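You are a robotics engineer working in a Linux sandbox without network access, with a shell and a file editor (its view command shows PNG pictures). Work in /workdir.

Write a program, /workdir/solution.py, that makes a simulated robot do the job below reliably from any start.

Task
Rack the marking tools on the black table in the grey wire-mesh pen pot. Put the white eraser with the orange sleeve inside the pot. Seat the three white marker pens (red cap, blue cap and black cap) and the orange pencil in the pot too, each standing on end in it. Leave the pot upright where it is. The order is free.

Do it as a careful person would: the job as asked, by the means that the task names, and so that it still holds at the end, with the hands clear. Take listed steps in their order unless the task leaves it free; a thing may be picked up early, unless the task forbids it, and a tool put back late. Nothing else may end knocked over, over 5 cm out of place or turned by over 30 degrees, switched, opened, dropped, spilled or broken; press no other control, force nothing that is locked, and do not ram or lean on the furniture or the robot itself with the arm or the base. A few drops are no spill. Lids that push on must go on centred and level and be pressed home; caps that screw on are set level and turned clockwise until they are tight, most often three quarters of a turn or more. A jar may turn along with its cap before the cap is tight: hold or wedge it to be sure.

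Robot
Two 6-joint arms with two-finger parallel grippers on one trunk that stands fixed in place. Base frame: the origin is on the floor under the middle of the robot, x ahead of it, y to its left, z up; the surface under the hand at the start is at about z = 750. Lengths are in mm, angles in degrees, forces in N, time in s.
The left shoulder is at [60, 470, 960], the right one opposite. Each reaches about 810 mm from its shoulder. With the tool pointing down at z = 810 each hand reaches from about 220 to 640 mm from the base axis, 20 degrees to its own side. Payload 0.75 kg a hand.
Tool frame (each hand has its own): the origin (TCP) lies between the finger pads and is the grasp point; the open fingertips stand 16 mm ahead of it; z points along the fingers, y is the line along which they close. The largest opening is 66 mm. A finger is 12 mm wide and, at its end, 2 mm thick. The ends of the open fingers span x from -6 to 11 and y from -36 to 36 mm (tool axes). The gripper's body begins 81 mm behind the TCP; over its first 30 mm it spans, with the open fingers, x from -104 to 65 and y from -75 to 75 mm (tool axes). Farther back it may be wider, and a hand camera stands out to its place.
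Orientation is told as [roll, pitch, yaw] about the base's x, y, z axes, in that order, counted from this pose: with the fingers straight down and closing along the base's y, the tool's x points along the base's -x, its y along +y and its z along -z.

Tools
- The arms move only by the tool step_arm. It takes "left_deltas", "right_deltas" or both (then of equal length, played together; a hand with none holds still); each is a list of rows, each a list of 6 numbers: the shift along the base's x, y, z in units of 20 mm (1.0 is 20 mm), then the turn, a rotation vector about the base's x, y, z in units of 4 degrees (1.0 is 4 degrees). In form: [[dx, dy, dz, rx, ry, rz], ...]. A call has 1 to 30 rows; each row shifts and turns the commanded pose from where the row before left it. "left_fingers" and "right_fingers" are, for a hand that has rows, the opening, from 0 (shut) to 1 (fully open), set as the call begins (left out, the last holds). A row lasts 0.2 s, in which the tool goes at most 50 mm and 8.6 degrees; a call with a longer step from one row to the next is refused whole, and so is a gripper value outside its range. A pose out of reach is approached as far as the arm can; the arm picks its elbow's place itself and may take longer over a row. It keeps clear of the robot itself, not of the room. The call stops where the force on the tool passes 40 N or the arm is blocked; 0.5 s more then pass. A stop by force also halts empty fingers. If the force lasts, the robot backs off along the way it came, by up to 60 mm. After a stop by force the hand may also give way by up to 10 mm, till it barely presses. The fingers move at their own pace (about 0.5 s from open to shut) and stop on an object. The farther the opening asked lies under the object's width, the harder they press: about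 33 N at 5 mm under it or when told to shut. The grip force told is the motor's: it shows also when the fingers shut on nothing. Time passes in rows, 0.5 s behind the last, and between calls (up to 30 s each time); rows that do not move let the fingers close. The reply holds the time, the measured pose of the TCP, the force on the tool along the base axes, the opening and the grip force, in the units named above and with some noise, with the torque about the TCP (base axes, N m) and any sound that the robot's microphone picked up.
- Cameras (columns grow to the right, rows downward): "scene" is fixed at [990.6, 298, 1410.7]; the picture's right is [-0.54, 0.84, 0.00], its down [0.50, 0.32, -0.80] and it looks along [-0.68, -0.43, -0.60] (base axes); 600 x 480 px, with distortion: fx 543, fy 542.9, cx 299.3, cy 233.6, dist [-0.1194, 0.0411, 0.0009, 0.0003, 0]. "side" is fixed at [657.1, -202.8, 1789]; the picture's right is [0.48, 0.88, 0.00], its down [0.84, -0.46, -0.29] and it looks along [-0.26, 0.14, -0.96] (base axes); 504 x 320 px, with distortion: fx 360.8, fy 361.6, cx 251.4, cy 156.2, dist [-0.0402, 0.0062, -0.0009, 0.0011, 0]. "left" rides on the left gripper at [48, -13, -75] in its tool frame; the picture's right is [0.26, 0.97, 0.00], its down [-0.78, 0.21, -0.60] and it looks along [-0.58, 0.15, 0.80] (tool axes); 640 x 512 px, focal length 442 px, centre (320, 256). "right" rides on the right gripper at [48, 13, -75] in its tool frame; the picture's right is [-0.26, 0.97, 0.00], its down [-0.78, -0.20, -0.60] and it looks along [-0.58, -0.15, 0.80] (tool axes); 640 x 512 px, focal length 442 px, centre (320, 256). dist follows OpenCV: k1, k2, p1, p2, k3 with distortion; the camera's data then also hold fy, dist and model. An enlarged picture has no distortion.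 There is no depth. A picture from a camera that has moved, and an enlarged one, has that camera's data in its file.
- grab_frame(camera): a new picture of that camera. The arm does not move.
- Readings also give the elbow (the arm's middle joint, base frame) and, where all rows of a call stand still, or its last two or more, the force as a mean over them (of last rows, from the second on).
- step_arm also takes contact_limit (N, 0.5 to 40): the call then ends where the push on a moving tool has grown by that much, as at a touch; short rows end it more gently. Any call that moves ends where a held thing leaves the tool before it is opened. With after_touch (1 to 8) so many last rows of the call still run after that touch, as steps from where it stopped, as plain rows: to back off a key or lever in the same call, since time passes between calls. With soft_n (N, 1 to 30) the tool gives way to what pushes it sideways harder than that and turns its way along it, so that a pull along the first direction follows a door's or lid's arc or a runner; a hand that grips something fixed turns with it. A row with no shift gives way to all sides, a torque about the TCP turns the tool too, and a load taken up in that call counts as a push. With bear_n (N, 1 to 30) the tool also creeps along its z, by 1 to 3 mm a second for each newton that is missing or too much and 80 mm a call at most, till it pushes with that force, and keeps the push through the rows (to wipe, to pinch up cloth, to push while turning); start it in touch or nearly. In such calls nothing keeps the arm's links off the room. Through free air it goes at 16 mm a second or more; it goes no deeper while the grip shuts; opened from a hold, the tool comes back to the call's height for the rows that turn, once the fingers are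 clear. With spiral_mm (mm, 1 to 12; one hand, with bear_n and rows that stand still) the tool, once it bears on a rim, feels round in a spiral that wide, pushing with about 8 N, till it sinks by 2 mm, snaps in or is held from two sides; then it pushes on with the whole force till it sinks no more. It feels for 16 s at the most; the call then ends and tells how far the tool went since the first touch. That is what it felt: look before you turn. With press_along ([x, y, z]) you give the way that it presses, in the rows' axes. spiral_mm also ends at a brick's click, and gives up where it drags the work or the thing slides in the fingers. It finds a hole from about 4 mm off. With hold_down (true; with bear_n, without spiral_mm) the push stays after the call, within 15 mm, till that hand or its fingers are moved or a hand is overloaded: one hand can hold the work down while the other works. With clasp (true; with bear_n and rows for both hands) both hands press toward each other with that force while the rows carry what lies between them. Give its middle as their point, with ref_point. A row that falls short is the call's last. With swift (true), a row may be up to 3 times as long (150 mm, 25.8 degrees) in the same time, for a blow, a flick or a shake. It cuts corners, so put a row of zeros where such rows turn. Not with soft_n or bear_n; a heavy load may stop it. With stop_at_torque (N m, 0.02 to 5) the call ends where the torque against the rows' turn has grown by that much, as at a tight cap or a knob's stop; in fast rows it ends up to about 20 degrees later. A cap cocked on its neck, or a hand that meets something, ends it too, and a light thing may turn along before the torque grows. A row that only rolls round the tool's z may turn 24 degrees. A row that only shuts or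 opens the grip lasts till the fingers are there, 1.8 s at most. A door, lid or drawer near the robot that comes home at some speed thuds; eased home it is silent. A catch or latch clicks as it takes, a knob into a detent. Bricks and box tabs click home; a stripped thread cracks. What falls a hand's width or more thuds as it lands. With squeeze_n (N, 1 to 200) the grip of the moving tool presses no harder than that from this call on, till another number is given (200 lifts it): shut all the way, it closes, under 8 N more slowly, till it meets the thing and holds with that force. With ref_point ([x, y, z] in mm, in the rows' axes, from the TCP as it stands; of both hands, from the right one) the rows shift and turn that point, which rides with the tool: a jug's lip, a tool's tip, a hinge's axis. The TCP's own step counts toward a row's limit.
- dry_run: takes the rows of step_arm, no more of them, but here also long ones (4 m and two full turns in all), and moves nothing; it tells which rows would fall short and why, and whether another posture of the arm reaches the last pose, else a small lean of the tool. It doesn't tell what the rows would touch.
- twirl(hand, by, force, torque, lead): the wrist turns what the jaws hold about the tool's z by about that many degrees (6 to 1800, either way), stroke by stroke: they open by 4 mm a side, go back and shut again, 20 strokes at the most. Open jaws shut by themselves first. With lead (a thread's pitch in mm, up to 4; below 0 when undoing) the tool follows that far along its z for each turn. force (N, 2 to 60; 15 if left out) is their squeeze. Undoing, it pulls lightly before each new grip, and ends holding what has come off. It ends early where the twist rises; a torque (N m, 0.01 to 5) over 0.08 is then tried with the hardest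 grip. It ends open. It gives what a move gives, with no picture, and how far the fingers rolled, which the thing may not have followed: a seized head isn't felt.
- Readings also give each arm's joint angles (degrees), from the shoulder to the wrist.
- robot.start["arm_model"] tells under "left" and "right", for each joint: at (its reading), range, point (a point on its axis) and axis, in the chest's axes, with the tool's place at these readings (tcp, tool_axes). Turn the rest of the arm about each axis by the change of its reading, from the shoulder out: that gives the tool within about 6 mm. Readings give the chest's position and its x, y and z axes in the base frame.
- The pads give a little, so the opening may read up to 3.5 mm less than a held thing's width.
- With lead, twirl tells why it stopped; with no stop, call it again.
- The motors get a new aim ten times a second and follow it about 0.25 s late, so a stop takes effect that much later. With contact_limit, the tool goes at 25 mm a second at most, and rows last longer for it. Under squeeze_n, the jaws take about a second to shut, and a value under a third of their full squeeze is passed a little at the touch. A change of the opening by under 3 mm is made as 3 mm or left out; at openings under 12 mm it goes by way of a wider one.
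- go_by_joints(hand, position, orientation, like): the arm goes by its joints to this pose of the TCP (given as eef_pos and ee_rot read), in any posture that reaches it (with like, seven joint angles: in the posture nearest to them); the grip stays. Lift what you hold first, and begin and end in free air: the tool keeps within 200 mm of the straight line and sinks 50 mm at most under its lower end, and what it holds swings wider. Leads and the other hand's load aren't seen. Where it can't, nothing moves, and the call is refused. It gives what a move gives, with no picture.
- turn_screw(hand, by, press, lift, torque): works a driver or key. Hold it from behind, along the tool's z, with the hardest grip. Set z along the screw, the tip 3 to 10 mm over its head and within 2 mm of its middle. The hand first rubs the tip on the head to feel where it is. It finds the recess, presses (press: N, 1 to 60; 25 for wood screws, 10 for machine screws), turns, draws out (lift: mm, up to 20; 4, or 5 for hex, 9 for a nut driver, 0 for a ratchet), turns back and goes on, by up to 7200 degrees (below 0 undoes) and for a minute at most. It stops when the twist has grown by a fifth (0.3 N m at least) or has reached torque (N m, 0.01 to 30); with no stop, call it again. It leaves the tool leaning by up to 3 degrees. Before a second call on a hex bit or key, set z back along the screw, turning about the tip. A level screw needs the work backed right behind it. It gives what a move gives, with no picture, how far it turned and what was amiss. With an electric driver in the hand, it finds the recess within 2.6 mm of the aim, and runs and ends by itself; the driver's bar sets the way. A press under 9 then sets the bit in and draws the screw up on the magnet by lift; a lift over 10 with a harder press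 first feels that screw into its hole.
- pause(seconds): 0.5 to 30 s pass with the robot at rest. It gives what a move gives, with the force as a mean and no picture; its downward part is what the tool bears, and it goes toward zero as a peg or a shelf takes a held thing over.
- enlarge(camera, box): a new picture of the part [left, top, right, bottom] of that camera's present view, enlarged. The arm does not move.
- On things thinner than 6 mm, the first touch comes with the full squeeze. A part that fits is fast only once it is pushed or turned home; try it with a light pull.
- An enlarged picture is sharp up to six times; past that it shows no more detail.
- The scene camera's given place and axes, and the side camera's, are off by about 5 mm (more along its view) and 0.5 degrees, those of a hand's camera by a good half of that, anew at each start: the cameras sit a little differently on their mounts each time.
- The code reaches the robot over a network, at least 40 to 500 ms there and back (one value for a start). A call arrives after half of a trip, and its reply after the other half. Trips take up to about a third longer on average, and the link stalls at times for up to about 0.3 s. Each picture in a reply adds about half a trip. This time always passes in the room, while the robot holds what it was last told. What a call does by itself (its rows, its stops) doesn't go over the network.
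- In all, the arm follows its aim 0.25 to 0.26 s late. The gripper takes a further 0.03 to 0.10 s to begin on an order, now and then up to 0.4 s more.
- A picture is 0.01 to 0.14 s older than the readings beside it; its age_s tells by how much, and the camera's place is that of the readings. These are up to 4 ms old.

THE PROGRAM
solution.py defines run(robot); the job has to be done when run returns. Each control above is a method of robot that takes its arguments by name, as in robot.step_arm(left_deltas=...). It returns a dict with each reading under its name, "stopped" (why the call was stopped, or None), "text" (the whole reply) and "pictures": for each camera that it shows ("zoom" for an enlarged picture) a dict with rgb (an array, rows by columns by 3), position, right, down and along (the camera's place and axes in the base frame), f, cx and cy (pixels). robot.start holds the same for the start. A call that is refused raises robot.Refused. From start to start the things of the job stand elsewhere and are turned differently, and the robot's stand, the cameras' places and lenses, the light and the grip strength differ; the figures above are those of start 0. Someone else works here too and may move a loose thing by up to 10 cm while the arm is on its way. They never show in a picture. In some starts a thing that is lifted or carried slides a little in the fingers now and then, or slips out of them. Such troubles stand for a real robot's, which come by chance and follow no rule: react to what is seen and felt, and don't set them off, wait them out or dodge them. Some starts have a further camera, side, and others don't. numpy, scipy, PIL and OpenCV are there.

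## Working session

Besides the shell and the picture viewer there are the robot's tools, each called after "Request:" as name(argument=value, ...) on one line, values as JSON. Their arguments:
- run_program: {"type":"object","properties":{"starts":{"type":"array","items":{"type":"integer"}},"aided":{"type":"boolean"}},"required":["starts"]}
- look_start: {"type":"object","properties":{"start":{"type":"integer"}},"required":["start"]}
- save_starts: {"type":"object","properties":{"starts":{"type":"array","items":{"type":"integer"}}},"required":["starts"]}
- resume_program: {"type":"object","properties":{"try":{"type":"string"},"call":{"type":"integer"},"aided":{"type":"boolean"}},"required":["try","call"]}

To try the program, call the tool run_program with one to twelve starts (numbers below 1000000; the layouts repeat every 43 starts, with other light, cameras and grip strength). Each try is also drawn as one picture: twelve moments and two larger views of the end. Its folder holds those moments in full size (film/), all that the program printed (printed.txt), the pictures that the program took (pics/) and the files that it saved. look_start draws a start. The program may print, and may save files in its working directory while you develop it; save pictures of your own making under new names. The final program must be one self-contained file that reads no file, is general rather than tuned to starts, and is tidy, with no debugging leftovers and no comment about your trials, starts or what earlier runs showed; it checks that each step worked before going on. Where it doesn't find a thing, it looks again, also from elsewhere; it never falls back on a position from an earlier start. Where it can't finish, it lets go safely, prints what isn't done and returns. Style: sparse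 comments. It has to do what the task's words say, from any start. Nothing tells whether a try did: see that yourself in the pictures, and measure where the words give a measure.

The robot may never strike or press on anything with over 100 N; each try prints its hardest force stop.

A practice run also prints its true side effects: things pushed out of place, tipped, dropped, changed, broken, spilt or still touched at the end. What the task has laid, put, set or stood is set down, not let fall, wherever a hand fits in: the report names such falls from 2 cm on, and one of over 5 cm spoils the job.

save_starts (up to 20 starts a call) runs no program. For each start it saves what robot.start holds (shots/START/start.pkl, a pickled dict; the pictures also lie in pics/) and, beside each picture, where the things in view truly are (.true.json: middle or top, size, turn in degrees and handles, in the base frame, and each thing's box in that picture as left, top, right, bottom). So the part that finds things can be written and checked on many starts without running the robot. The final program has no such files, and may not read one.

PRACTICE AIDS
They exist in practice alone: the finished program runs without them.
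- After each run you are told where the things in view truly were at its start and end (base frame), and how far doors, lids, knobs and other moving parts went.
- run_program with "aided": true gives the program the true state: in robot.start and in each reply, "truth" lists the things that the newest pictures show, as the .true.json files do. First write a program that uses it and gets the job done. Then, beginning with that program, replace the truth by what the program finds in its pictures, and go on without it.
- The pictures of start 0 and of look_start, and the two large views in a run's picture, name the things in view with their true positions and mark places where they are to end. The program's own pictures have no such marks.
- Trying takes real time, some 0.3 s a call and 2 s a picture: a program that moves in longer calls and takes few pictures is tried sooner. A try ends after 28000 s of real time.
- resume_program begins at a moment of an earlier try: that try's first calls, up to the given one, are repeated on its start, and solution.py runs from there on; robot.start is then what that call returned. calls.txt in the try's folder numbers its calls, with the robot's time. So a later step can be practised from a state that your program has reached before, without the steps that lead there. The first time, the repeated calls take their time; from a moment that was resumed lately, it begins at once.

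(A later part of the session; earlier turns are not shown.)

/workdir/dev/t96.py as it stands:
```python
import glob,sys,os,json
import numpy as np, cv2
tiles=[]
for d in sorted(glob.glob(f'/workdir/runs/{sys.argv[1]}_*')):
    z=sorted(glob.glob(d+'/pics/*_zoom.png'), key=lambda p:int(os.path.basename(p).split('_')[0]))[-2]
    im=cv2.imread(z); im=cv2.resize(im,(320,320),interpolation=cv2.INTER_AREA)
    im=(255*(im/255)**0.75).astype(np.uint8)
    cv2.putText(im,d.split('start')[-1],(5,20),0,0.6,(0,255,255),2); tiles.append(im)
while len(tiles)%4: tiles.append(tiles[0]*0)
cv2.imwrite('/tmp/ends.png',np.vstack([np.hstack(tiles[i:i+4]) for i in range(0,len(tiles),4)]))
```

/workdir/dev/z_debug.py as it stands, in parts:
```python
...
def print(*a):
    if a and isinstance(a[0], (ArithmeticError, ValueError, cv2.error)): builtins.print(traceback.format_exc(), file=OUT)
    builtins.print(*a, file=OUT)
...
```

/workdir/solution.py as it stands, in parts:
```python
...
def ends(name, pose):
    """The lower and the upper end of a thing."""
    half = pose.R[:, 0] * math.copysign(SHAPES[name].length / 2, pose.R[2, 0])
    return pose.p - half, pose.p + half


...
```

Request:
run_program(starts=[360384,463499,282299,343148,276414,166421,416166,675328,790401,865696,339377,209261])

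```text
start 360384: the program ran to its end; ended at 563 s after 309 calls; force stops 0; side effects: none; picture: runs/047_start360384/film.png
truly, at the start (base frame, mm): eraser middle [555.0, -109.0, 756.0], turned 82.0 degrees; pen pot middle [450.0, 112.0, 799.0], turned -90.0 degrees; marker pen middle [561.0, 199.0, 759.0], turned 13.0 degrees; marker pen middle [395.0, 285.0, 759.0], turned 52.0 degrees; marker pen middle [356.0, -208.0, 759.0], turned 1.0 degrees; orange pencil middle [255.0, -13.0, 753.0], turned 71.0 degrees; white tailor's chalk middle [300.0, -88.0, 753.0], turned -90.0 degrees; narrow cloth offcut middle [665.0, -229.0, 751.0], its own corners [[595.0, -175.0, 751.0], [649.0, -278.0, 752.0], [732.0, -249.0, 750.0], [734.0, -195.0, 762.0]], 100% lying open
truly, at the end (base frame, mm): eraser middle [451.0, 92.0, 785.0], turned 127.0 degrees; pen pot middle [450.0, 112.0, 799.0], turned -90.0 degrees; marker pen middle [474.0, 108.0, 821.0], turned -108.0 degrees; marker pen middle [463.0, 132.0, 821.0], turned -87.0 degrees; marker pen middle [432.0, 106.0, 821.0], turned 34.0 degrees; orange pencil middle [441.0, 137.0, 818.0], turned 124.0 degrees

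start 463499: the program ran to its end; ended at 672 s after 304 calls; force stops 0; side effects: none; picture: runs/047_start463499/film.png
truly, at the start (base frame, mm): eraser middle [503.0, 48.0, 756.0], turned 143.0 degrees; pen pot middle [486.0, 239.0, 799.0], turned 14.0 degrees; marker pen middle [543.0, 408.0, 759.0], turned -88.0 degrees; marker pen middle [397.0, 365.0, 759.0], turned 147.0 degrees; marker pen middle [383.0, -48.0, 759.0], turned 88.0 degrees; orange pencil middle [267.0, 274.0, 753.0], turned -127.0 degrees; white tailor's chalk middle [300.0, 59.0, 753.0], turned -90.0 degrees
truly, at the end (base frame, mm): eraser middle [498.0, 236.0, 785.0], turned 41.0 degrees; pen pot middle [486.0, 239.0, 799.0], turned 14.0 degrees; marker pen middle [499.0, 257.0, 821.0], turned -83.0 degrees; marker pen middle [481.0, 218.0, 821.0], turned -22.0 degrees; marker pen middle [474.0, 252.0, 821.0], turned 5.0 degrees; orange pencil middle [461.0, 233.0, 816.0], turned 0.0 degrees
the eraser isn't where it was

start 282299: the program ran to its end; ended at 837 s after 392 calls; force stops 0; side effects: none; picture: runs/047_start282299/film.png
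truly, at the start (base frame, mm): eraser middle [384.0, 100.0, 756.0], turned 107.0 degrees; pen pot middle [442.0, 229.0, 799.0], turned -52.0 degrees; marker pen middle [559.0, 375.0, 759.0], turned 29.0 degrees; marker pen middle [312.0, 354.0, 759.0], turned -42.0 degrees; marker pen middle [510.0, -37.0, 759.0], turned -112.0 degrees; orange pencil middle [302.0, 207.0, 753.0], turned 117.0 degrees; white tailor's chalk middle [300.0, 15.0, 753.0], turned -90.0 degrees
truly, at the end (base frame, mm): eraser middle [449.0, 231.0, 785.0], turned 146.0 degrees; pen pot middle [444.0, 230.0, 799.0], turned -49.0 degrees; marker pen middle [453.0, 211.0, 822.0], turned -136.0 degrees; marker pen middle [440.0, 252.0, 821.0], turned -117.0 degrees; marker pen middle [425.0, 234.0, 821.0], turned 41.0 degrees; orange pencil middle [443.0, 204.0, 816.0], turned 140.0 degrees
the right arm stopped: stopped in row 6 (right hand): the held thing left the tool; the commanded pose is now the measured one
the left arm stopped: stopped in row 7 (left hand): the held thing left the tool; the commanded pose is now the measured one

start 343148: the program ran to its end; ended at 516 s after 294 calls; force stops 0; side effects: none; picture: runs/047_start343148/film.png
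truly, at the start (base frame, mm): eraser middle [519.0, -26.0, 756.0], turned 153.0 degrees; pen pot middle [464.0, 238.0, 799.0], turned 82.0 degrees; marker pen middle [610.0, 368.0, 759.0], turned 95.0 degrees; marker pen middle [265.0, 354.0, 759.0], turned -58.0 degrees; marker pen middle [460.0, 62.0, 759.0], turned -162.0 degrees; orange pencil middle [336.0, 195.0, 753.0], turned -139.0 degrees; narrow cloth offcut middle [665.0, -329.0, 751.0], its own corners [[595.0, -275.0, 751.0], [649.0, -378.0, 752.0], [732.0, -349.0, 750.0], [734.0, -295.0, 762.0]], 100% lying open
truly, at the end (base frame, mm): eraser middle [467.0, 227.0, 785.0], turned 111.0 degrees; pen pot middle [464.0, 238.0, 799.0], turned 82.0 degrees; marker pen middle [482.0, 243.0, 821.0], turned -119.0 degrees; marker pen middle [444.0, 229.0, 821.0], turned 3.0 degrees; marker pen middle [452.0, 253.0, 821.0], turned -86.0 degrees; orange pencil middle [477.0, 261.0, 817.0], turned 59.0 degrees

start 276414: the program ran to its end; ended at 591 s after 331 calls; force stops 0; side effects: none; picture: runs/047_start276414/film.png
truly, at the start (base frame, mm): eraser middle [464.0, -377.0, 756.0], turned -6.0 degrees; pen pot middle [400.0, -192.0, 799.0], turned -90.0 degrees; marker pen middle [483.0, 7.0, 759.0], turned -116.0 degrees; marker pen middle [299.0, 93.0, 759.0], turned 46.0 degrees; marker pen middle [292.0, -402.0, 759.0], turned 83.0 degrees; orange pencil middle [280.0, -162.0, 753.0], turned -69.0 degrees; white tailor's chalk middle [250.0, -392.0, 753.0], turned -90.0 degrees
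truly, at the end (base frame, mm): eraser middle [396.0, -183.0, 785.0], turned 119.0 degrees; pen pot middle [398.0, -191.0, 799.0], turned -89.0 degrees; marker pen middle [414.0, -182.0, 821.0], turned -42.0 degrees; marker pen middle [410.0, -206.0, 821.0], turned 87.0 degrees; marker pen middle [387.0, -209.0, 821.0], turned -21.0 degrees; orange pencil middle [370.0, -192.0, 817.0], turned -9.0 degrees; white tailor's chalk middle [250.0, -392.0, 753.0], turned -90.0 degrees; narrow cloth offcut middle [615.0, -379.0, 751.0], its own corners [[544.0, -325.0, 751.0], [599.0, -428.0, 752.0], [682.0, -399.0, 750.0], [684.0, -345.0, 762.0]], 100% lying open

start 166421: the program ran to its end; ended at 660 s after 347 calls; force stops 1, the hardest at 40 N; side effects: none; picture: runs/047_start166421/film.png
truly, at the start (base frame, mm): eraser middle [400.0, -343.0, 756.0], turned -52.0 degrees; pen pot middle [400.0, -121.0, 799.0], turned -90.0 degrees; marker pen middle [489.0, 81.0, 759.0], turned -16.0 degrees; marker pen middle [313.0, -57.0, 759.0], turned 79.0 degrees; marker pen middle [466.0, -363.0, 759.0], turned 88.0 degrees; orange pencil middle [221.0, -54.0, 753.0], turned 141.0 degrees; white tailor's chalk middle [250.0, -321.0, 753.0], turned -90.0 degrees; narrow cloth offcut middle [615.0, -329.0, 751.0], its own corners [[545.0, -275.0, 751.0], [599.0, -378.0, 752.0], [682.0, -349.0, 750.0], [684.0, -295.0, 762.0]], 100% lying open
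truly, at the end (base frame, mm): eraser middle [406.0, -124.0, 785.0], turned -77.0 degrees; pen pot middle [399.0, -125.0, 799.0], turned -89.0 degrees; marker pen middle [399.0, -105.0, 821.0], turned -109.0 degrees; marker pen middle [410.0, -146.0, 821.0], turned -16.0 degrees; marker pen middle [383.0, -141.0, 821.0], turned 9.0 degrees; orange pencil middle [375.0, -114.0, 816.0], turned -42.0 degrees; white tailor's chalk middle [250.0, -321.0, 753.0], turned -90.0 degrees; narrow cloth offcut middle [615.0, -329.0, 751.0], its own corners [[545.0, -275.0, 751.0], [599.0, -378.0, 752.0], [682.0, -349.0, 750.0], [684.0, -295.0, 762.0]], 100% lying open
the eraser isn't where it was
the right arm stopped: stopped in row 6 (right hand): the held thing left the tool; the commanded pose is now the measured one
the right arm stopped: stopped in row 6 (right hand): the held thing left the tool; the commanded pose is now the measured one

start 416166: the program ran to its end; ended at 772 s after 345 calls; force stops 0; side effects: none; picture: runs/047_start416166/film.png
truly, at the start (base frame, mm): eraser middle [546.0, 49.0, 756.0], turned 2.0 degrees; pen pot middle [398.0, 105.0, 799.0], turned -177.0 degrees; marker pen middle [564.0, 326.0, 759.0], turned 149.0 degrees; marker pen middle [337.0, 368.0, 759.0], turned -119.0 degrees; marker pen middle [438.0, -59.0, 759.0], turned -172.0 degrees; orange pencil middle [272.0, 147.0, 753.0], turned -11.0 degrees; white tailor's chalk middle [250.0, 20.0, 753.0], turned -90.0 degrees; small card sheet middle [657.0, -155.0, 750.0], its own corners [[525.0, -30.0, 750.0], [584.0, -321.0, 750.0], [790.0, -279.0, 751.0], [730.0, 12.0, 750.0]], 100% lying open
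truly, at the end (base frame, mm): eraser middle [402.0, 95.0, 785.0], turned 20.0 degrees; pen pot middle [400.0, 105.0, 799.0], turned -177.0 degrees; marker pen middle [420.0, 111.0, 821.0], turned -131.0 degrees; marker pen middle [381.0, 94.0, 821.0], turned -72.0 degrees; marker pen middle [392.0, 119.0, 821.0], turned 78.0 degrees; orange pencil middle [412.0, 129.0, 818.0], turned 64.0 degrees; narrow cloth offcut middle [615.0, -329.0, 751.0], its own corners [[545.0, -275.0, 751.0], [599.0, -378.0, 752.0], [682.0, -349.0, 750.0], [684.0, -295.0, 762.0]], 100% lying open

start 675328: the program ran to its end; ended at 720 s after 336 calls; force stops 0; side effects: none; picture: runs/047_start675328/film.png
truly, at the start (base frame, mm): eraser middle [583.0, 157.0, 756.0], turned 41.0 degrees; pen pot middle [456.0, 128.0, 799.0], turned -123.0 degrees; marker pen middle [597.0, 320.0, 759.0], turned 161.0 degrees; marker pen middle [389.0, 291.0, 759.0], turned 161.0 degrees; marker pen middle [303.0, -92.0, 759.0], turned -7.0 degrees; orange pencil middle [307.0, 65.0, 753.0], turned -53.0 degrees; white tailor's chalk middle [300.0, -29.0, 753.0], turned -90.0 degrees
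truly, at the end (base frame, mm): eraser middle [464.0, 128.0, 785.0], turned 84.0 degrees; pen pot middle [456.0, 128.0, 799.0], turned -123.0 degrees; marker pen middle [472.0, 143.0, 821.0], turned -86.0 degrees; marker pen middle [457.0, 112.0, 821.0], turned -19.0 degrees; marker pen middle [442.0, 144.0, 821.0], turned 30.0 degrees; orange pencil middle [431.0, 114.0, 818.0], turned -146.0 degrees

start 790401: the program ran to its end; ended at 542 s after 294 calls; force stops 0; side effects: none; picture: runs/047_start790401/film.png
truly, at the start (base frame, mm): eraser middle [493.0, -52.0, 756.0], turned 73.0 degrees; pen pot middle [580.0, 186.0, 799.0], turned 9.0 degrees; marker pen middle [501.0, 277.0, 759.0], turned 176.0 degrees; marker pen middle [278.0, 375.0, 759.0], turned 104.0 degrees; marker pen middle [332.0, 67.0, 759.0], turned 17.0 degrees; orange pencil middle [340.0, 150.0, 753.0], turned 17.0 degrees; white tailor's chalk middle [300.0, -1.0, 753.0], turned -90.0 degrees
truly, at the end (base frame, mm): eraser middle [590.0, 168.0, 785.0], turned -164.0 degrees; pen pot middle [580.0, 186.0, 799.0], turned 9.0 degrees; marker pen middle [595.0, 189.0, 821.0], turned -72.0 degrees; marker pen middle [580.0, 206.0, 821.0], turned -67.0 degrees; marker pen middle [563.0, 171.0, 821.0], turned 4.0 degrees; orange pencil middle [555.0, 196.0, 817.0], turned -30.0 degrees

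start 865696: the program ran to its end; ended at 654 s after 378 calls; force stops 1, the hardest at 40 N; side effects: none; picture: runs/047_start865696/film.png
truly, at the start (base frame, mm): eraser middle [529.0, -32.0, 756.0], turned -76.0 degrees; pen pot middle [581.0, 128.0, 799.0], turned -154.0 degrees; marker pen middle [712.0, 240.0, 759.0], turned 177.0 degrees; marker pen middle [443.0, 317.0, 759.0], turned -129.0 degrees; marker pen middle [588.0, -51.0, 759.0], turned -103.0 degrees; orange pencil middle [381.0, 46.0, 753.0], turned 20.0 degrees; white tailor's chalk middle [386.0, -100.0, 753.0], turned -90.0 degrees
truly, at the end (base frame, mm): eraser middle [595.0, 116.0, 785.0], turned 56.0 degrees; pen pot middle [582.0, 126.0, 799.0], turned -155.0 degrees; marker pen middle [599.0, 134.0, 821.0], turned -28.0 degrees; marker pen middle [569.0, 111.0, 821.0], turned -5.0 degrees; marker pen middle [564.0, 132.0, 821.0], turned -75.0 degrees; orange pencil middle [584.0, 152.0, 817.0], turned -102.0 degrees
the left arm stopped: stopped in row 6 (left hand): the held thing left the tool; the commanded pose is now the measured one

start 339377: the program ran to its end; ended at 716 s after 343 calls; force stops 0; side effects: none; picture: runs/047_start339377/film.png
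truly, at the start (base frame, mm): eraser middle [593.0, -215.0, 756.0], turned 79.0 degrees; pen pot middle [500.0, -104.0, 799.0], turned -90.0 degrees; marker pen middle [555.0, 139.0, 759.0], turned 109.0 degrees; marker pen middle [479.0, 81.0, 759.0], turned -106.0 degrees; marker pen middle [438.0, -372.0, 759.0], turned 56.0 degrees; orange pencil middle [388.0, -142.0, 753.0], turned 106.0 degrees; white tailor's chalk middle [350.0, -304.0, 753.0], turned -90.0 degrees
truly, at the end (base frame, mm): eraser middle [505.0, -101.0, 785.0], turned 102.0 degrees; pen pot middle [500.0, -104.0, 799.0], turned -90.0 degrees; marker pen middle [490.0, -87.0, 821.0], turned 118.0 degrees; marker pen middle [523.0, -118.0, 821.0], turned 73.0 degrees; marker pen middle [481.0, -111.0, 822.0], turned 54.0 degrees; orange pencil middle [484.0, -123.0, 816.0], turned 4.0 degrees; white tailor's chalk middle [350.0, -304.0, 753.0], turned -90.0 degrees
the right arm stopped: stopped in row 6 (right hand): the held thing left the tool; the commanded pose is now the measured one
the red marker isn't where it was
the left arm stopped: stopped in row 13 (left hand): the held thing left the tool; the commanded pose is now the measured one

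start 209261: the program ran to its end; ended at 597 s after 302 calls; force stops 0; side effects: none; picture: runs/047_start209261/film.png
truly, at the start (base frame, mm): eraser middle [488.0, -127.0, 756.0], turned -162.0 degrees; pen pot middle [519.0, 162.0, 799.0], turned -10.0 degrees; marker pen middle [632.0, 258.0, 759.0], turned -23.0 degrees; marker pen middle [252.0, 142.0, 759.0], turned -101.0 degrees; marker pen middle [464.0, -232.0, 759.0], turned -136.0 degrees; orange pencil middle [339.0, -11.0, 753.0], turned 114.0 degrees; white tailor's chalk middle [300.0, -129.0, 753.0], turned -90.0 degrees
truly, at the end (base frame, mm): eraser middle [540.0, 167.0, 785.0], turned 11.0 degrees; pen pot middle [519.0, 162.0, 799.0], turned -10.0 degrees; marker pen middle [532.0, 144.0, 821.0], turned -63.0 degrees; marker pen middle [523.0, 182.0, 821.0], turned -7.0 degrees; marker pen middle [502.0, 162.0, 821.0], turned 25.0 degrees; orange pencil middle [507.0, 138.0, 817.0], turned 59.0 degrees; white tailor's chalk middle [300.0, -129.0, 753.0], turned -90.0 degrees
```

Request:
run_program(starts=[787569,892921,935836,709701,7731,398776,44285,704809,247634,273779,192757,348591])

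```text
start 787569: the program ran to its end; ended at 595 s after 319 calls; force stops 0; side effects: none; picture: runs/048_start787569/film.png
truly, at the start (base frame, mm): eraser middle [505.0, -91.0, 756.0], turned -133.0 degrees; pen pot middle [529.0, 111.0, 799.0], turned 92.0 degrees; marker pen middle [587.0, 240.0, 759.0], turned -20.0 degrees; marker pen middle [352.0, 368.0, 759.0], turned 111.0 degrees; marker pen middle [452.0, -188.0, 759.0], turned -149.0 degrees; orange pencil middle [374.0, 82.0, 753.0], turned -150.0 degrees; white tailor's chalk middle [335.0, -100.0, 753.0], turned -90.0 degrees
truly, at the end (base frame, mm): eraser middle [546.0, 110.0, 785.0], turned 109.0 degrees; pen pot middle [529.0, 111.0, 799.0], turned 92.0 degrees; marker pen middle [531.0, 90.0, 821.0], turned -97.0 degrees; marker pen middle [534.0, 131.0, 821.0], turned -108.0 degrees; marker pen middle [510.0, 114.0, 821.0], turned -3.0 degrees; orange pencil middle [508.0, 96.0, 817.0], turned -154.0 degrees
the eraser isn't where it was

start 892921: the program ran to its end; ended at 520 s after 268 calls; force stops 0; side effects: none; picture: runs/048_start892921/film.png
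truly, at the start (base frame, mm): eraser middle [532.0, -206.0, 756.0], turned 94.0 degrees; pen pot middle [500.0, -78.0, 799.0], turned -90.0 degrees; marker pen middle [556.0, 125.0, 759.0], turned -73.0 degrees; marker pen middle [421.0, 152.0, 759.0], turned 62.0 degrees; marker pen middle [532.0, -315.0, 759.0], turned -41.0 degrees; orange pencil middle [373.0, -144.0, 753.0], turned 62.0 degrees; white tailor's chalk middle [350.0, -278.0, 753.0], turned -90.0 degrees; narrow cloth offcut middle [715.0, -329.0, 751.0], its own corners [[645.0, -275.0, 751.0], [699.0, -378.0, 752.0], [782.0, -349.0, 750.0], [784.0, -295.0, 762.0]], 100% lying open
truly, at the end (base frame, mm): eraser middle [506.0, -73.0, 785.0], turned 110.0 degrees; pen pot middle [500.0, -78.0, 799.0], turned -90.0 degrees; marker pen middle [522.0, -85.0, 821.0], turned -78.0 degrees; marker pen middle [488.0, -62.0, 821.0], turned -26.0 degrees; marker pen middle [480.0, -85.0, 821.0], turned 69.0 degrees; orange pencil middle [499.0, -105.0, 817.0], turned 90.0 degrees; white tailor's chalk middle [350.0, -278.0, 753.0], turned -90.0 degrees

start 935836: the program ran to its end; ended at 665 s after 311 calls; force stops 0; side effects: none; picture: runs/048_start935836/film.png
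truly, at the start (base frame, mm): eraser middle [484.0, -30.0, 756.0], turned -66.0 degrees; pen pot middle [400.0, -11.0, 799.0], turned -90.0 degrees; marker pen middle [511.0, 236.0, 759.0], turned 46.0 degrees; marker pen middle [296.0, 255.0, 759.0], turned -85.0 degrees; marker pen middle [371.0, -293.0, 759.0], turned -114.0 degrees; orange pencil middle [300.0, -103.0, 753.0], turned 47.0 degrees; white tailor's chalk middle [250.0, -211.0, 753.0], turned -90.0 degrees; small card sheet middle [657.0, -155.0, 750.0], its own corners [[525.0, -30.0, 750.0], [584.0, -321.0, 750.0], [790.0, -279.0, 751.0], [730.0, 12.0, 750.0]], 100% lying open
truly, at the end (base frame, mm): eraser middle [406.0, -14.0, 785.0], turned -58.0 degrees; pen pot middle [403.0, -14.0, 799.0], turned -92.0 degrees; marker pen middle [399.0, 4.0, 821.0], turned -109.0 degrees; marker pen middle [426.0, -21.0, 821.0], turned -130.0 degrees; marker pen middle [388.0, -22.0, 821.0], turned 90.0 degrees; orange pencil middle [421.0, -34.0, 816.0], turned -171.0 degrees; white tailor's chalk middle [250.0, -211.0, 753.0], turned -90.0 degrees; narrow cloth offcut middle [615.0, -329.0, 751.0], its own corners [[545.0, -275.0, 751.0], [599.0, -378.0, 752.0], [682.0, -349.0, 750.0], [684.0, -295.0, 762.0]], 100% lying open

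start 709701: the program ran to its end; ended at 538 s after 264 calls; force stops 0; side effects: none; picture: runs/048_start709701/film.png
truly, at the start (base frame, mm): eraser middle [403.0, 86.0, 756.0], turned -169.0 degrees; pen pot middle [537.0, 149.0, 799.0], turned -130.0 degrees; marker pen middle [564.0, 346.0, 759.0], turned 141.0 degrees; marker pen middle [326.0, 352.0, 759.0], turned -106.0 degrees; marker pen middle [359.0, -111.0, 759.0], turned 144.0 degrees; orange pencil middle [266.0, 91.0, 753.0], turned 24.0 degrees; white tailor's chalk middle [300.0, -36.0, 753.0], turned -90.0 degrees
truly, at the end (base frame, mm): eraser middle [541.0, 138.0, 785.0], turned -106.0 degrees; pen pot middle [537.0, 149.0, 799.0], turned -130.0 degrees; marker pen middle [557.0, 155.0, 821.0], turned -87.0 degrees; marker pen middle [541.0, 169.0, 821.0], turned -55.0 degrees; marker pen middle [519.0, 151.0, 821.0], turned -2.0 degrees; orange pencil middle [519.0, 131.0, 817.0], turned -147.0 degrees

start 7731: the program ran to its end; ended at 744 s after 351 calls; force stops 1, the hardest at 40 N; side effects: none; picture: runs/048_start7731/film.png
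truly, at the start (base frame, mm): eraser middle [580.0, 76.0, 756.0], turned 99.0 degrees; pen pot middle [495.0, 148.0, 799.0], turned 170.0 degrees; marker pen middle [489.0, 313.0, 759.0], turned -102.0 degrees; marker pen middle [269.0, 292.0, 759.0], turned 55.0 degrees; marker pen middle [411.0, -161.0, 759.0], turned 17.0 degrees; orange pencil middle [314.0, -15.0, 753.0], turned 87.0 degrees; white tailor's chalk middle [300.0, -109.0, 753.0], turned -90.0 degrees
truly, at the end (base frame, mm): eraser middle [511.0, 152.0, 785.0], turned -8.0 degrees; pen pot middle [496.0, 150.0, 799.0], turned 170.0 degrees; marker pen middle [505.0, 133.0, 821.0], turned -80.0 degrees; marker pen middle [497.0, 170.0, 821.0], turned -57.0 degrees; marker pen middle [478.0, 158.0, 821.0], turned 29.0 degrees; orange pencil middle [475.0, 132.0, 818.0], turned -152.0 degrees

start 398776: the program ran to its end; ended at 682 s after 360 calls; force stops 0; side effects: none; picture: runs/048_start398776/film.png
truly, at the start (base frame, mm): eraser middle [415.0, 52.0, 756.0], turned 41.0 degrees; pen pot middle [488.0, 156.0, 799.0], turned 86.0 degrees; marker pen middle [584.0, 283.0, 759.0], turned -106.0 degrees; marker pen middle [347.0, 330.0, 759.0], turned 37.0 degrees; marker pen middle [362.0, -125.0, 759.0], turned -174.0 degrees; orange pencil middle [299.0, 164.0, 753.0], turned -140.0 degrees; white tailor's chalk middle [250.0, -43.0, 753.0], turned -90.0 degrees; small card sheet middle [657.0, -155.0, 750.0], its own corners [[525.0, -30.0, 750.0], [584.0, -321.0, 750.0], [790.0, -279.0, 751.0], [730.0, 12.0, 750.0]], 100% lying open
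truly, at the end (base frame, mm): eraser middle [490.0, 149.0, 785.0], turned -39.0 degrees; pen pot middle [489.0, 155.0, 799.0], turned 86.0 degrees; marker pen middle [507.0, 163.0, 821.0], turned -133.0 degrees; marker pen middle [466.0, 149.0, 821.0], turned -74.0 degrees; marker pen middle [481.0, 175.0, 821.0], turned -87.0 degrees; orange pencil middle [494.0, 132.0, 814.0], turned 41.0 degrees; narrow cloth offcut middle [615.0, -329.0, 751.0], its own corners [[544.0, -275.0, 751.0], [599.0, -378.0, 752.0], [682.0, -349.0, 750.0], [684.0, -295.0, 762.0]], 100% lying open
the eraser isn't where it was
the left arm stopped: stopped in row 6 (left hand): the held thing left the tool; the commanded pose is now the measured one

start 44285: the program ran to its end; ended at 645 s after 339 calls; force stops 0; side effects: none; picture: runs/048_start44285/film.png
truly, at the start (base frame, mm): eraser middle [456.0, -288.0, 756.0], turned 84.0 degrees; pen pot middle [400.0, -94.0, 799.0], turned -90.0 degrees; marker pen middle [479.0, 170.0, 759.0], turned 132.0 degrees; marker pen middle [223.0, 57.0, 759.0], turned 82.0 degrees; marker pen middle [397.0, -391.0, 759.0], turned -45.0 degrees; orange pencil middle [247.0, -79.0, 753.0], turned 21.0 degrees; white tailor's chalk middle [250.0, -294.0, 753.0], turned -90.0 degrees; small card sheet middle [657.0, -105.0, 750.0], its own corners [[525.0, 20.0, 750.0], [584.0, -271.0, 750.0], [790.0, -229.0, 751.0], [730.0, 62.0, 750.0]], 100% lying open
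truly, at the end (base frame, mm): eraser middle [393.0, -87.0, 785.0], turned -55.0 degrees; pen pot middle [400.0, -94.0, 799.0], turned -90.0 degrees; marker pen middle [413.0, -78.0, 821.0], turned -74.0 degrees; marker pen middle [417.0, -98.0, 821.0], turned -89.0 degrees; marker pen middle [392.0, -113.0, 821.0], turned 70.0 degrees; orange pencil middle [374.0, -99.0, 817.0], turned 5.0 degrees; white tailor's chalk middle [250.0, -294.0, 753.0], turned -90.0 degrees

start 704809: the program ran to its end; ended at 628 s after 274 calls; force stops 0; side effects: none; picture: runs/048_start704809/film.png
truly, at the start (base frame, mm): eraser middle [396.0, -164.0, 756.0], turned -174.0 degrees; pen pot middle [450.0, 8.0, 799.0], turned 151.0 degrees; marker pen middle [391.0, 173.0, 759.0], turned 65.0 degrees; marker pen middle [263.0, 88.0, 759.0], turned -134.0 degrees; marker pen middle [419.0, -315.0, 759.0], turned -11.0 degrees; orange pencil middle [244.0, -79.0, 753.0], turned -159.0 degrees; white tailor's chalk middle [250.0, -297.0, 753.0], turned -90.0 degrees
truly, at the end (base frame, mm): eraser middle [458.0, 18.0, 785.0], turned -174.0 degrees; pen pot middle [450.0, 8.0, 799.0], turned 151.0 degrees; marker pen middle [464.0, -8.0, 821.0], turned -105.0 degrees; marker pen middle [441.0, -10.0, 821.0], turned -23.0 degrees; marker pen middle [433.0, 21.0, 822.0], turned -10.0 degrees; orange pencil middle [424.0, 11.0, 816.0], turned -50.0 degrees; white tailor's chalk middle [250.0, -297.0, 753.0], turned -90.0 degrees; narrow cloth offcut middle [615.0, -379.0, 751.0], its own corners [[544.0, -325.0, 751.0], [599.0, -428.0, 752.0], [682.0, -399.0, 750.0], [684.0, -345.0, 762.0]], 100% lying open

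start 247634: the program ran to its end; ended at 599 s after 342 calls; force stops 0; side effects: none; picture: runs/048_start247634/film.png
truly, at the start (base frame, mm): eraser middle [556.0, -121.0, 756.0], turned 142.0 degrees; pen pot middle [500.0, -37.0, 799.0], turned -90.0 degrees; marker pen middle [626.0, 144.0, 759.0], turned -100.0 degrees; marker pen middle [396.0, 174.0, 759.0], turned 110.0 degrees; marker pen middle [494.0, -301.0, 759.0], turned 77.0 degrees; orange pencil middle [408.0, -138.0, 753.0], turned 158.0 degrees; white tailor's chalk middle [350.0, -237.0, 753.0], turned -90.0 degrees
truly, at the end (base frame, mm): eraser middle [510.0, -30.0, 785.0], turned 126.0 degrees; pen pot middle [501.0, -38.0, 799.0], turned -89.0 degrees; marker pen middle [520.0, -49.0, 821.0], turned -22.0 degrees; marker pen middle [495.0, -20.0, 821.0], turned -11.0 degrees; marker pen middle [495.0, -57.0, 821.0], turned -2.0 degrees; orange pencil middle [475.0, -38.0, 816.0], turned -4.0 degrees; white tailor's chalk middle [350.0, -237.0, 753.0], turned -90.0 degrees

start 273779: the program ran to its end; ended at 652 s after 379 calls; force stops 0; side effects: none; picture: runs/048_start273779/film.png
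truly, at the start (base frame, mm): eraser middle [526.0, -377.0, 756.0], turned 46.0 degrees; pen pot middle [500.0, -188.0, 799.0], turned -90.0 degrees; marker pen middle [551.0, 100.0, 759.0], turned -40.0 degrees; marker pen middle [499.0, -60.0, 759.0], turned 40.0 degrees; marker pen middle [520.0, -295.0, 759.0], turned 26.0 degrees; orange pencil middle [316.0, -287.0, 753.0], turned -84.0 degrees; white tailor's chalk middle [350.0, -388.0, 753.0], turned -90.0 degrees
truly, at the end (base frame, mm): eraser middle [505.0, -186.0, 785.0], turned 91.0 degrees; pen pot middle [500.0, -188.0, 799.0], turned -90.0 degrees; marker pen middle [509.0, -206.0, 821.0], turned -42.0 degrees; marker pen middle [490.0, -168.0, 821.0], turned -98.0 degrees; marker pen middle [484.0, -207.0, 821.0], turned 3.0 degrees; orange pencil middle [478.0, -175.0, 816.0], turned -75.0 degrees; white tailor's chalk middle [350.0, -388.0, 753.0], turned -90.0 degrees
the black marker isn't where it was

start 192757: the program ran to its end; ended at 565 s after 285 calls; force stops 0; side effects: none; picture: runs/048_start192757/film.png
truly, at the start (base frame, mm): eraser middle [559.0, -206.0, 756.0], turned 93.0 degrees; pen pot middle [500.0, 35.0, 799.0], turned -90.0 degrees; marker pen middle [644.0, 121.0, 759.0], turned 143.0 degrees; marker pen middle [373.0, 197.0, 759.0], turned -76.0 degrees; marker pen middle [423.0, -70.0, 759.0], turned 86.0 degrees; orange pencil middle [359.0, 36.0, 753.0], turned 108.0 degrees; white tailor's chalk middle [350.0, -165.0, 753.0], turned -90.0 degrees
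truly, at the end (base frame, mm): eraser middle [515.0, 48.0, 785.0], turned 133.0 degrees; pen pot middle [500.0, 35.0, 799.0], turned -90.0 degrees; marker pen middle [515.0, 22.0, 821.0], turned -71.0 degrees; marker pen middle [493.0, 19.0, 821.0], turned -2.0 degrees; marker pen middle [495.0, 54.0, 821.0], turned 14.0 degrees; orange pencil middle [476.0, 34.0, 816.0], turned 2.0 degrees

start 348591: the program ran to its end; ended at 635 s after 342 calls; force stops 0; side effects: none; picture: runs/048_start348591/film.png
truly, at the start (base frame, mm): eraser middle [620.0, 56.0, 756.0], turned 154.0 degrees; pen pot middle [492.0, 193.0, 799.0], turned 83.0 degrees; marker pen middle [630.0, 355.0, 759.0], turned 74.0 degrees; marker pen middle [408.0, 388.0, 759.0], turned -11.0 degrees; marker pen middle [383.0, -83.0, 759.0], turned -116.0 degrees; orange pencil middle [304.0, 198.0, 753.0], turned -117.0 degrees; white tailor's chalk middle [300.0, -16.0, 753.0], turned -90.0 degrees
truly, at the end (base frame, mm): eraser middle [498.0, 182.0, 785.0], turned 99.0 degrees; pen pot middle [492.0, 193.0, 799.0], turned 83.0 degrees; marker pen middle [514.0, 199.0, 821.0], turned -129.0 degrees; marker pen middle [492.0, 211.0, 821.0], turned -57.0 degrees; marker pen middle [472.0, 188.0, 821.0], turned -5.0 degrees; orange pencil middle [471.0, 208.0, 816.0], turned -44.0 degrees
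```

```bash
cd /workdir; python3 dev/t96.py 047; cp /tmp/ends.png /tmp/e47.png; python3 dev/t96.py 048; python3 - <<'EOF'
import cv2,numpy as np,glob
a=np.hstack([cv2.imread('/tmp/e47.png'),cv2.imread('/tmp/ends.png')]); cv2.imwrite('/tmp/ends2.png',cv2.resize(a,None,fx=0.75,fy=0.75,interpolation=cv2.INTER_AREA))
ds=sorted(glob.glob('runs/04[5-8]_start*')); T={d:open(d+'/printed.txt').read() for d in ds}
print(len(ds),'layouts',len({int(d.split('start')[-1])%43 for d in ds}))
print('slip tries',sum('left the tool' in t or 'slipped' in t for t in T.values()),'slips',sum(t.count('left the tool')+t.count('slipped') for t in T.values()))
print('moved tries',sum("isn't where" in t for t in T.values()))
print({l for t in T.values() for l in t.split('\n') if l and 'left the tool' not in l and "isn't where" not in l})
print(all(open(d+'/solution.py').read()==open('solution.py').read() for d in ds))
EOF
cmp solution.py dev/old/v29/solution_final.py && echo same
```

```text
48 layouts 43
slip tries 11 slips 17
moved tries 14
set()
True
same
```

View /tmp/ends2.png

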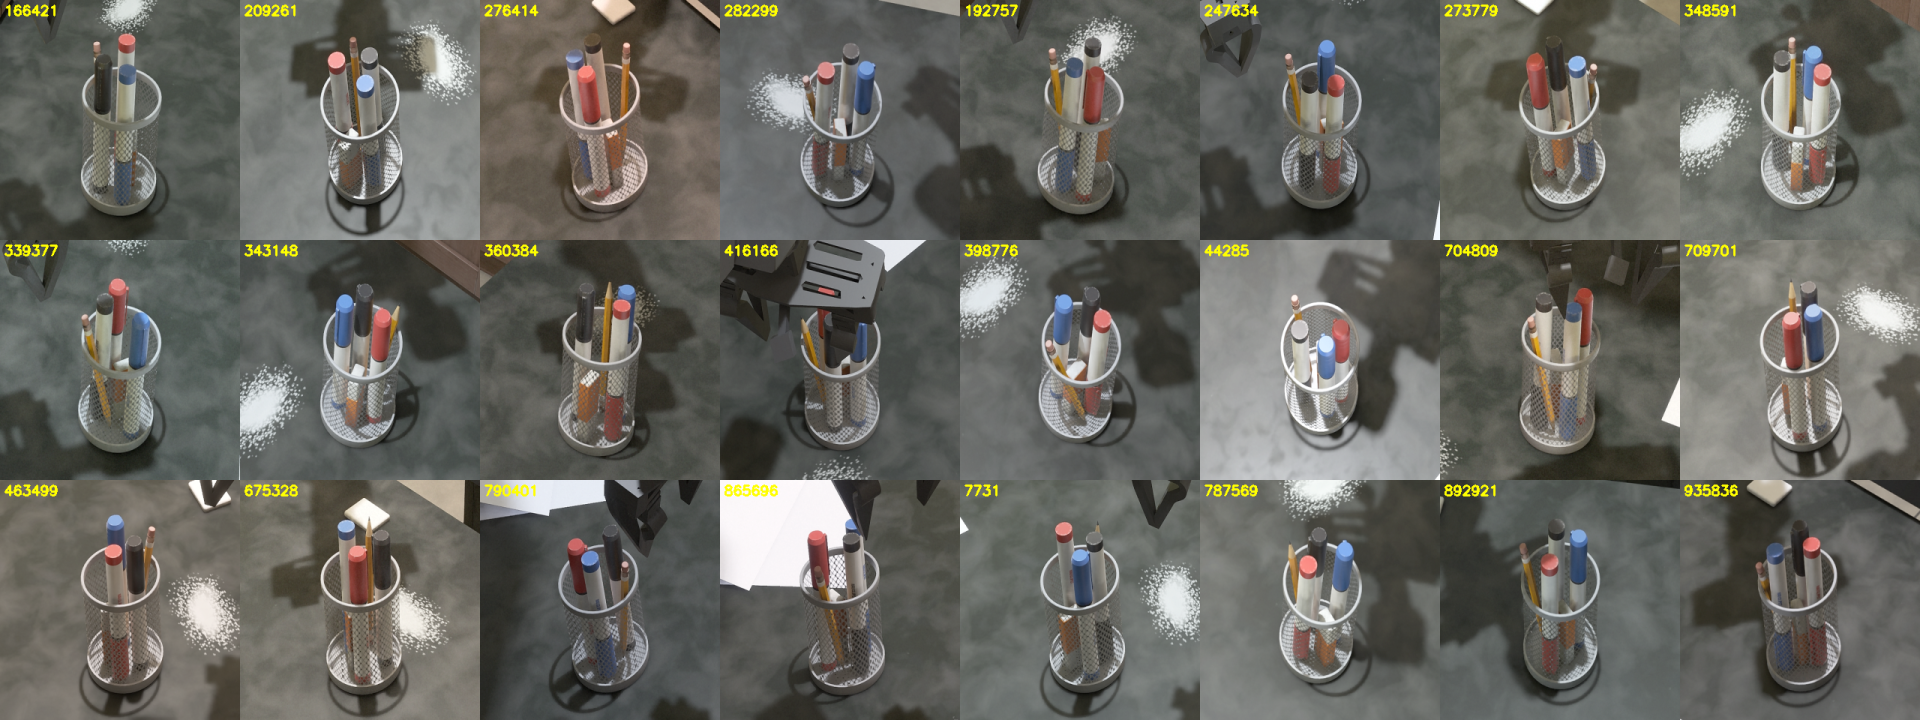

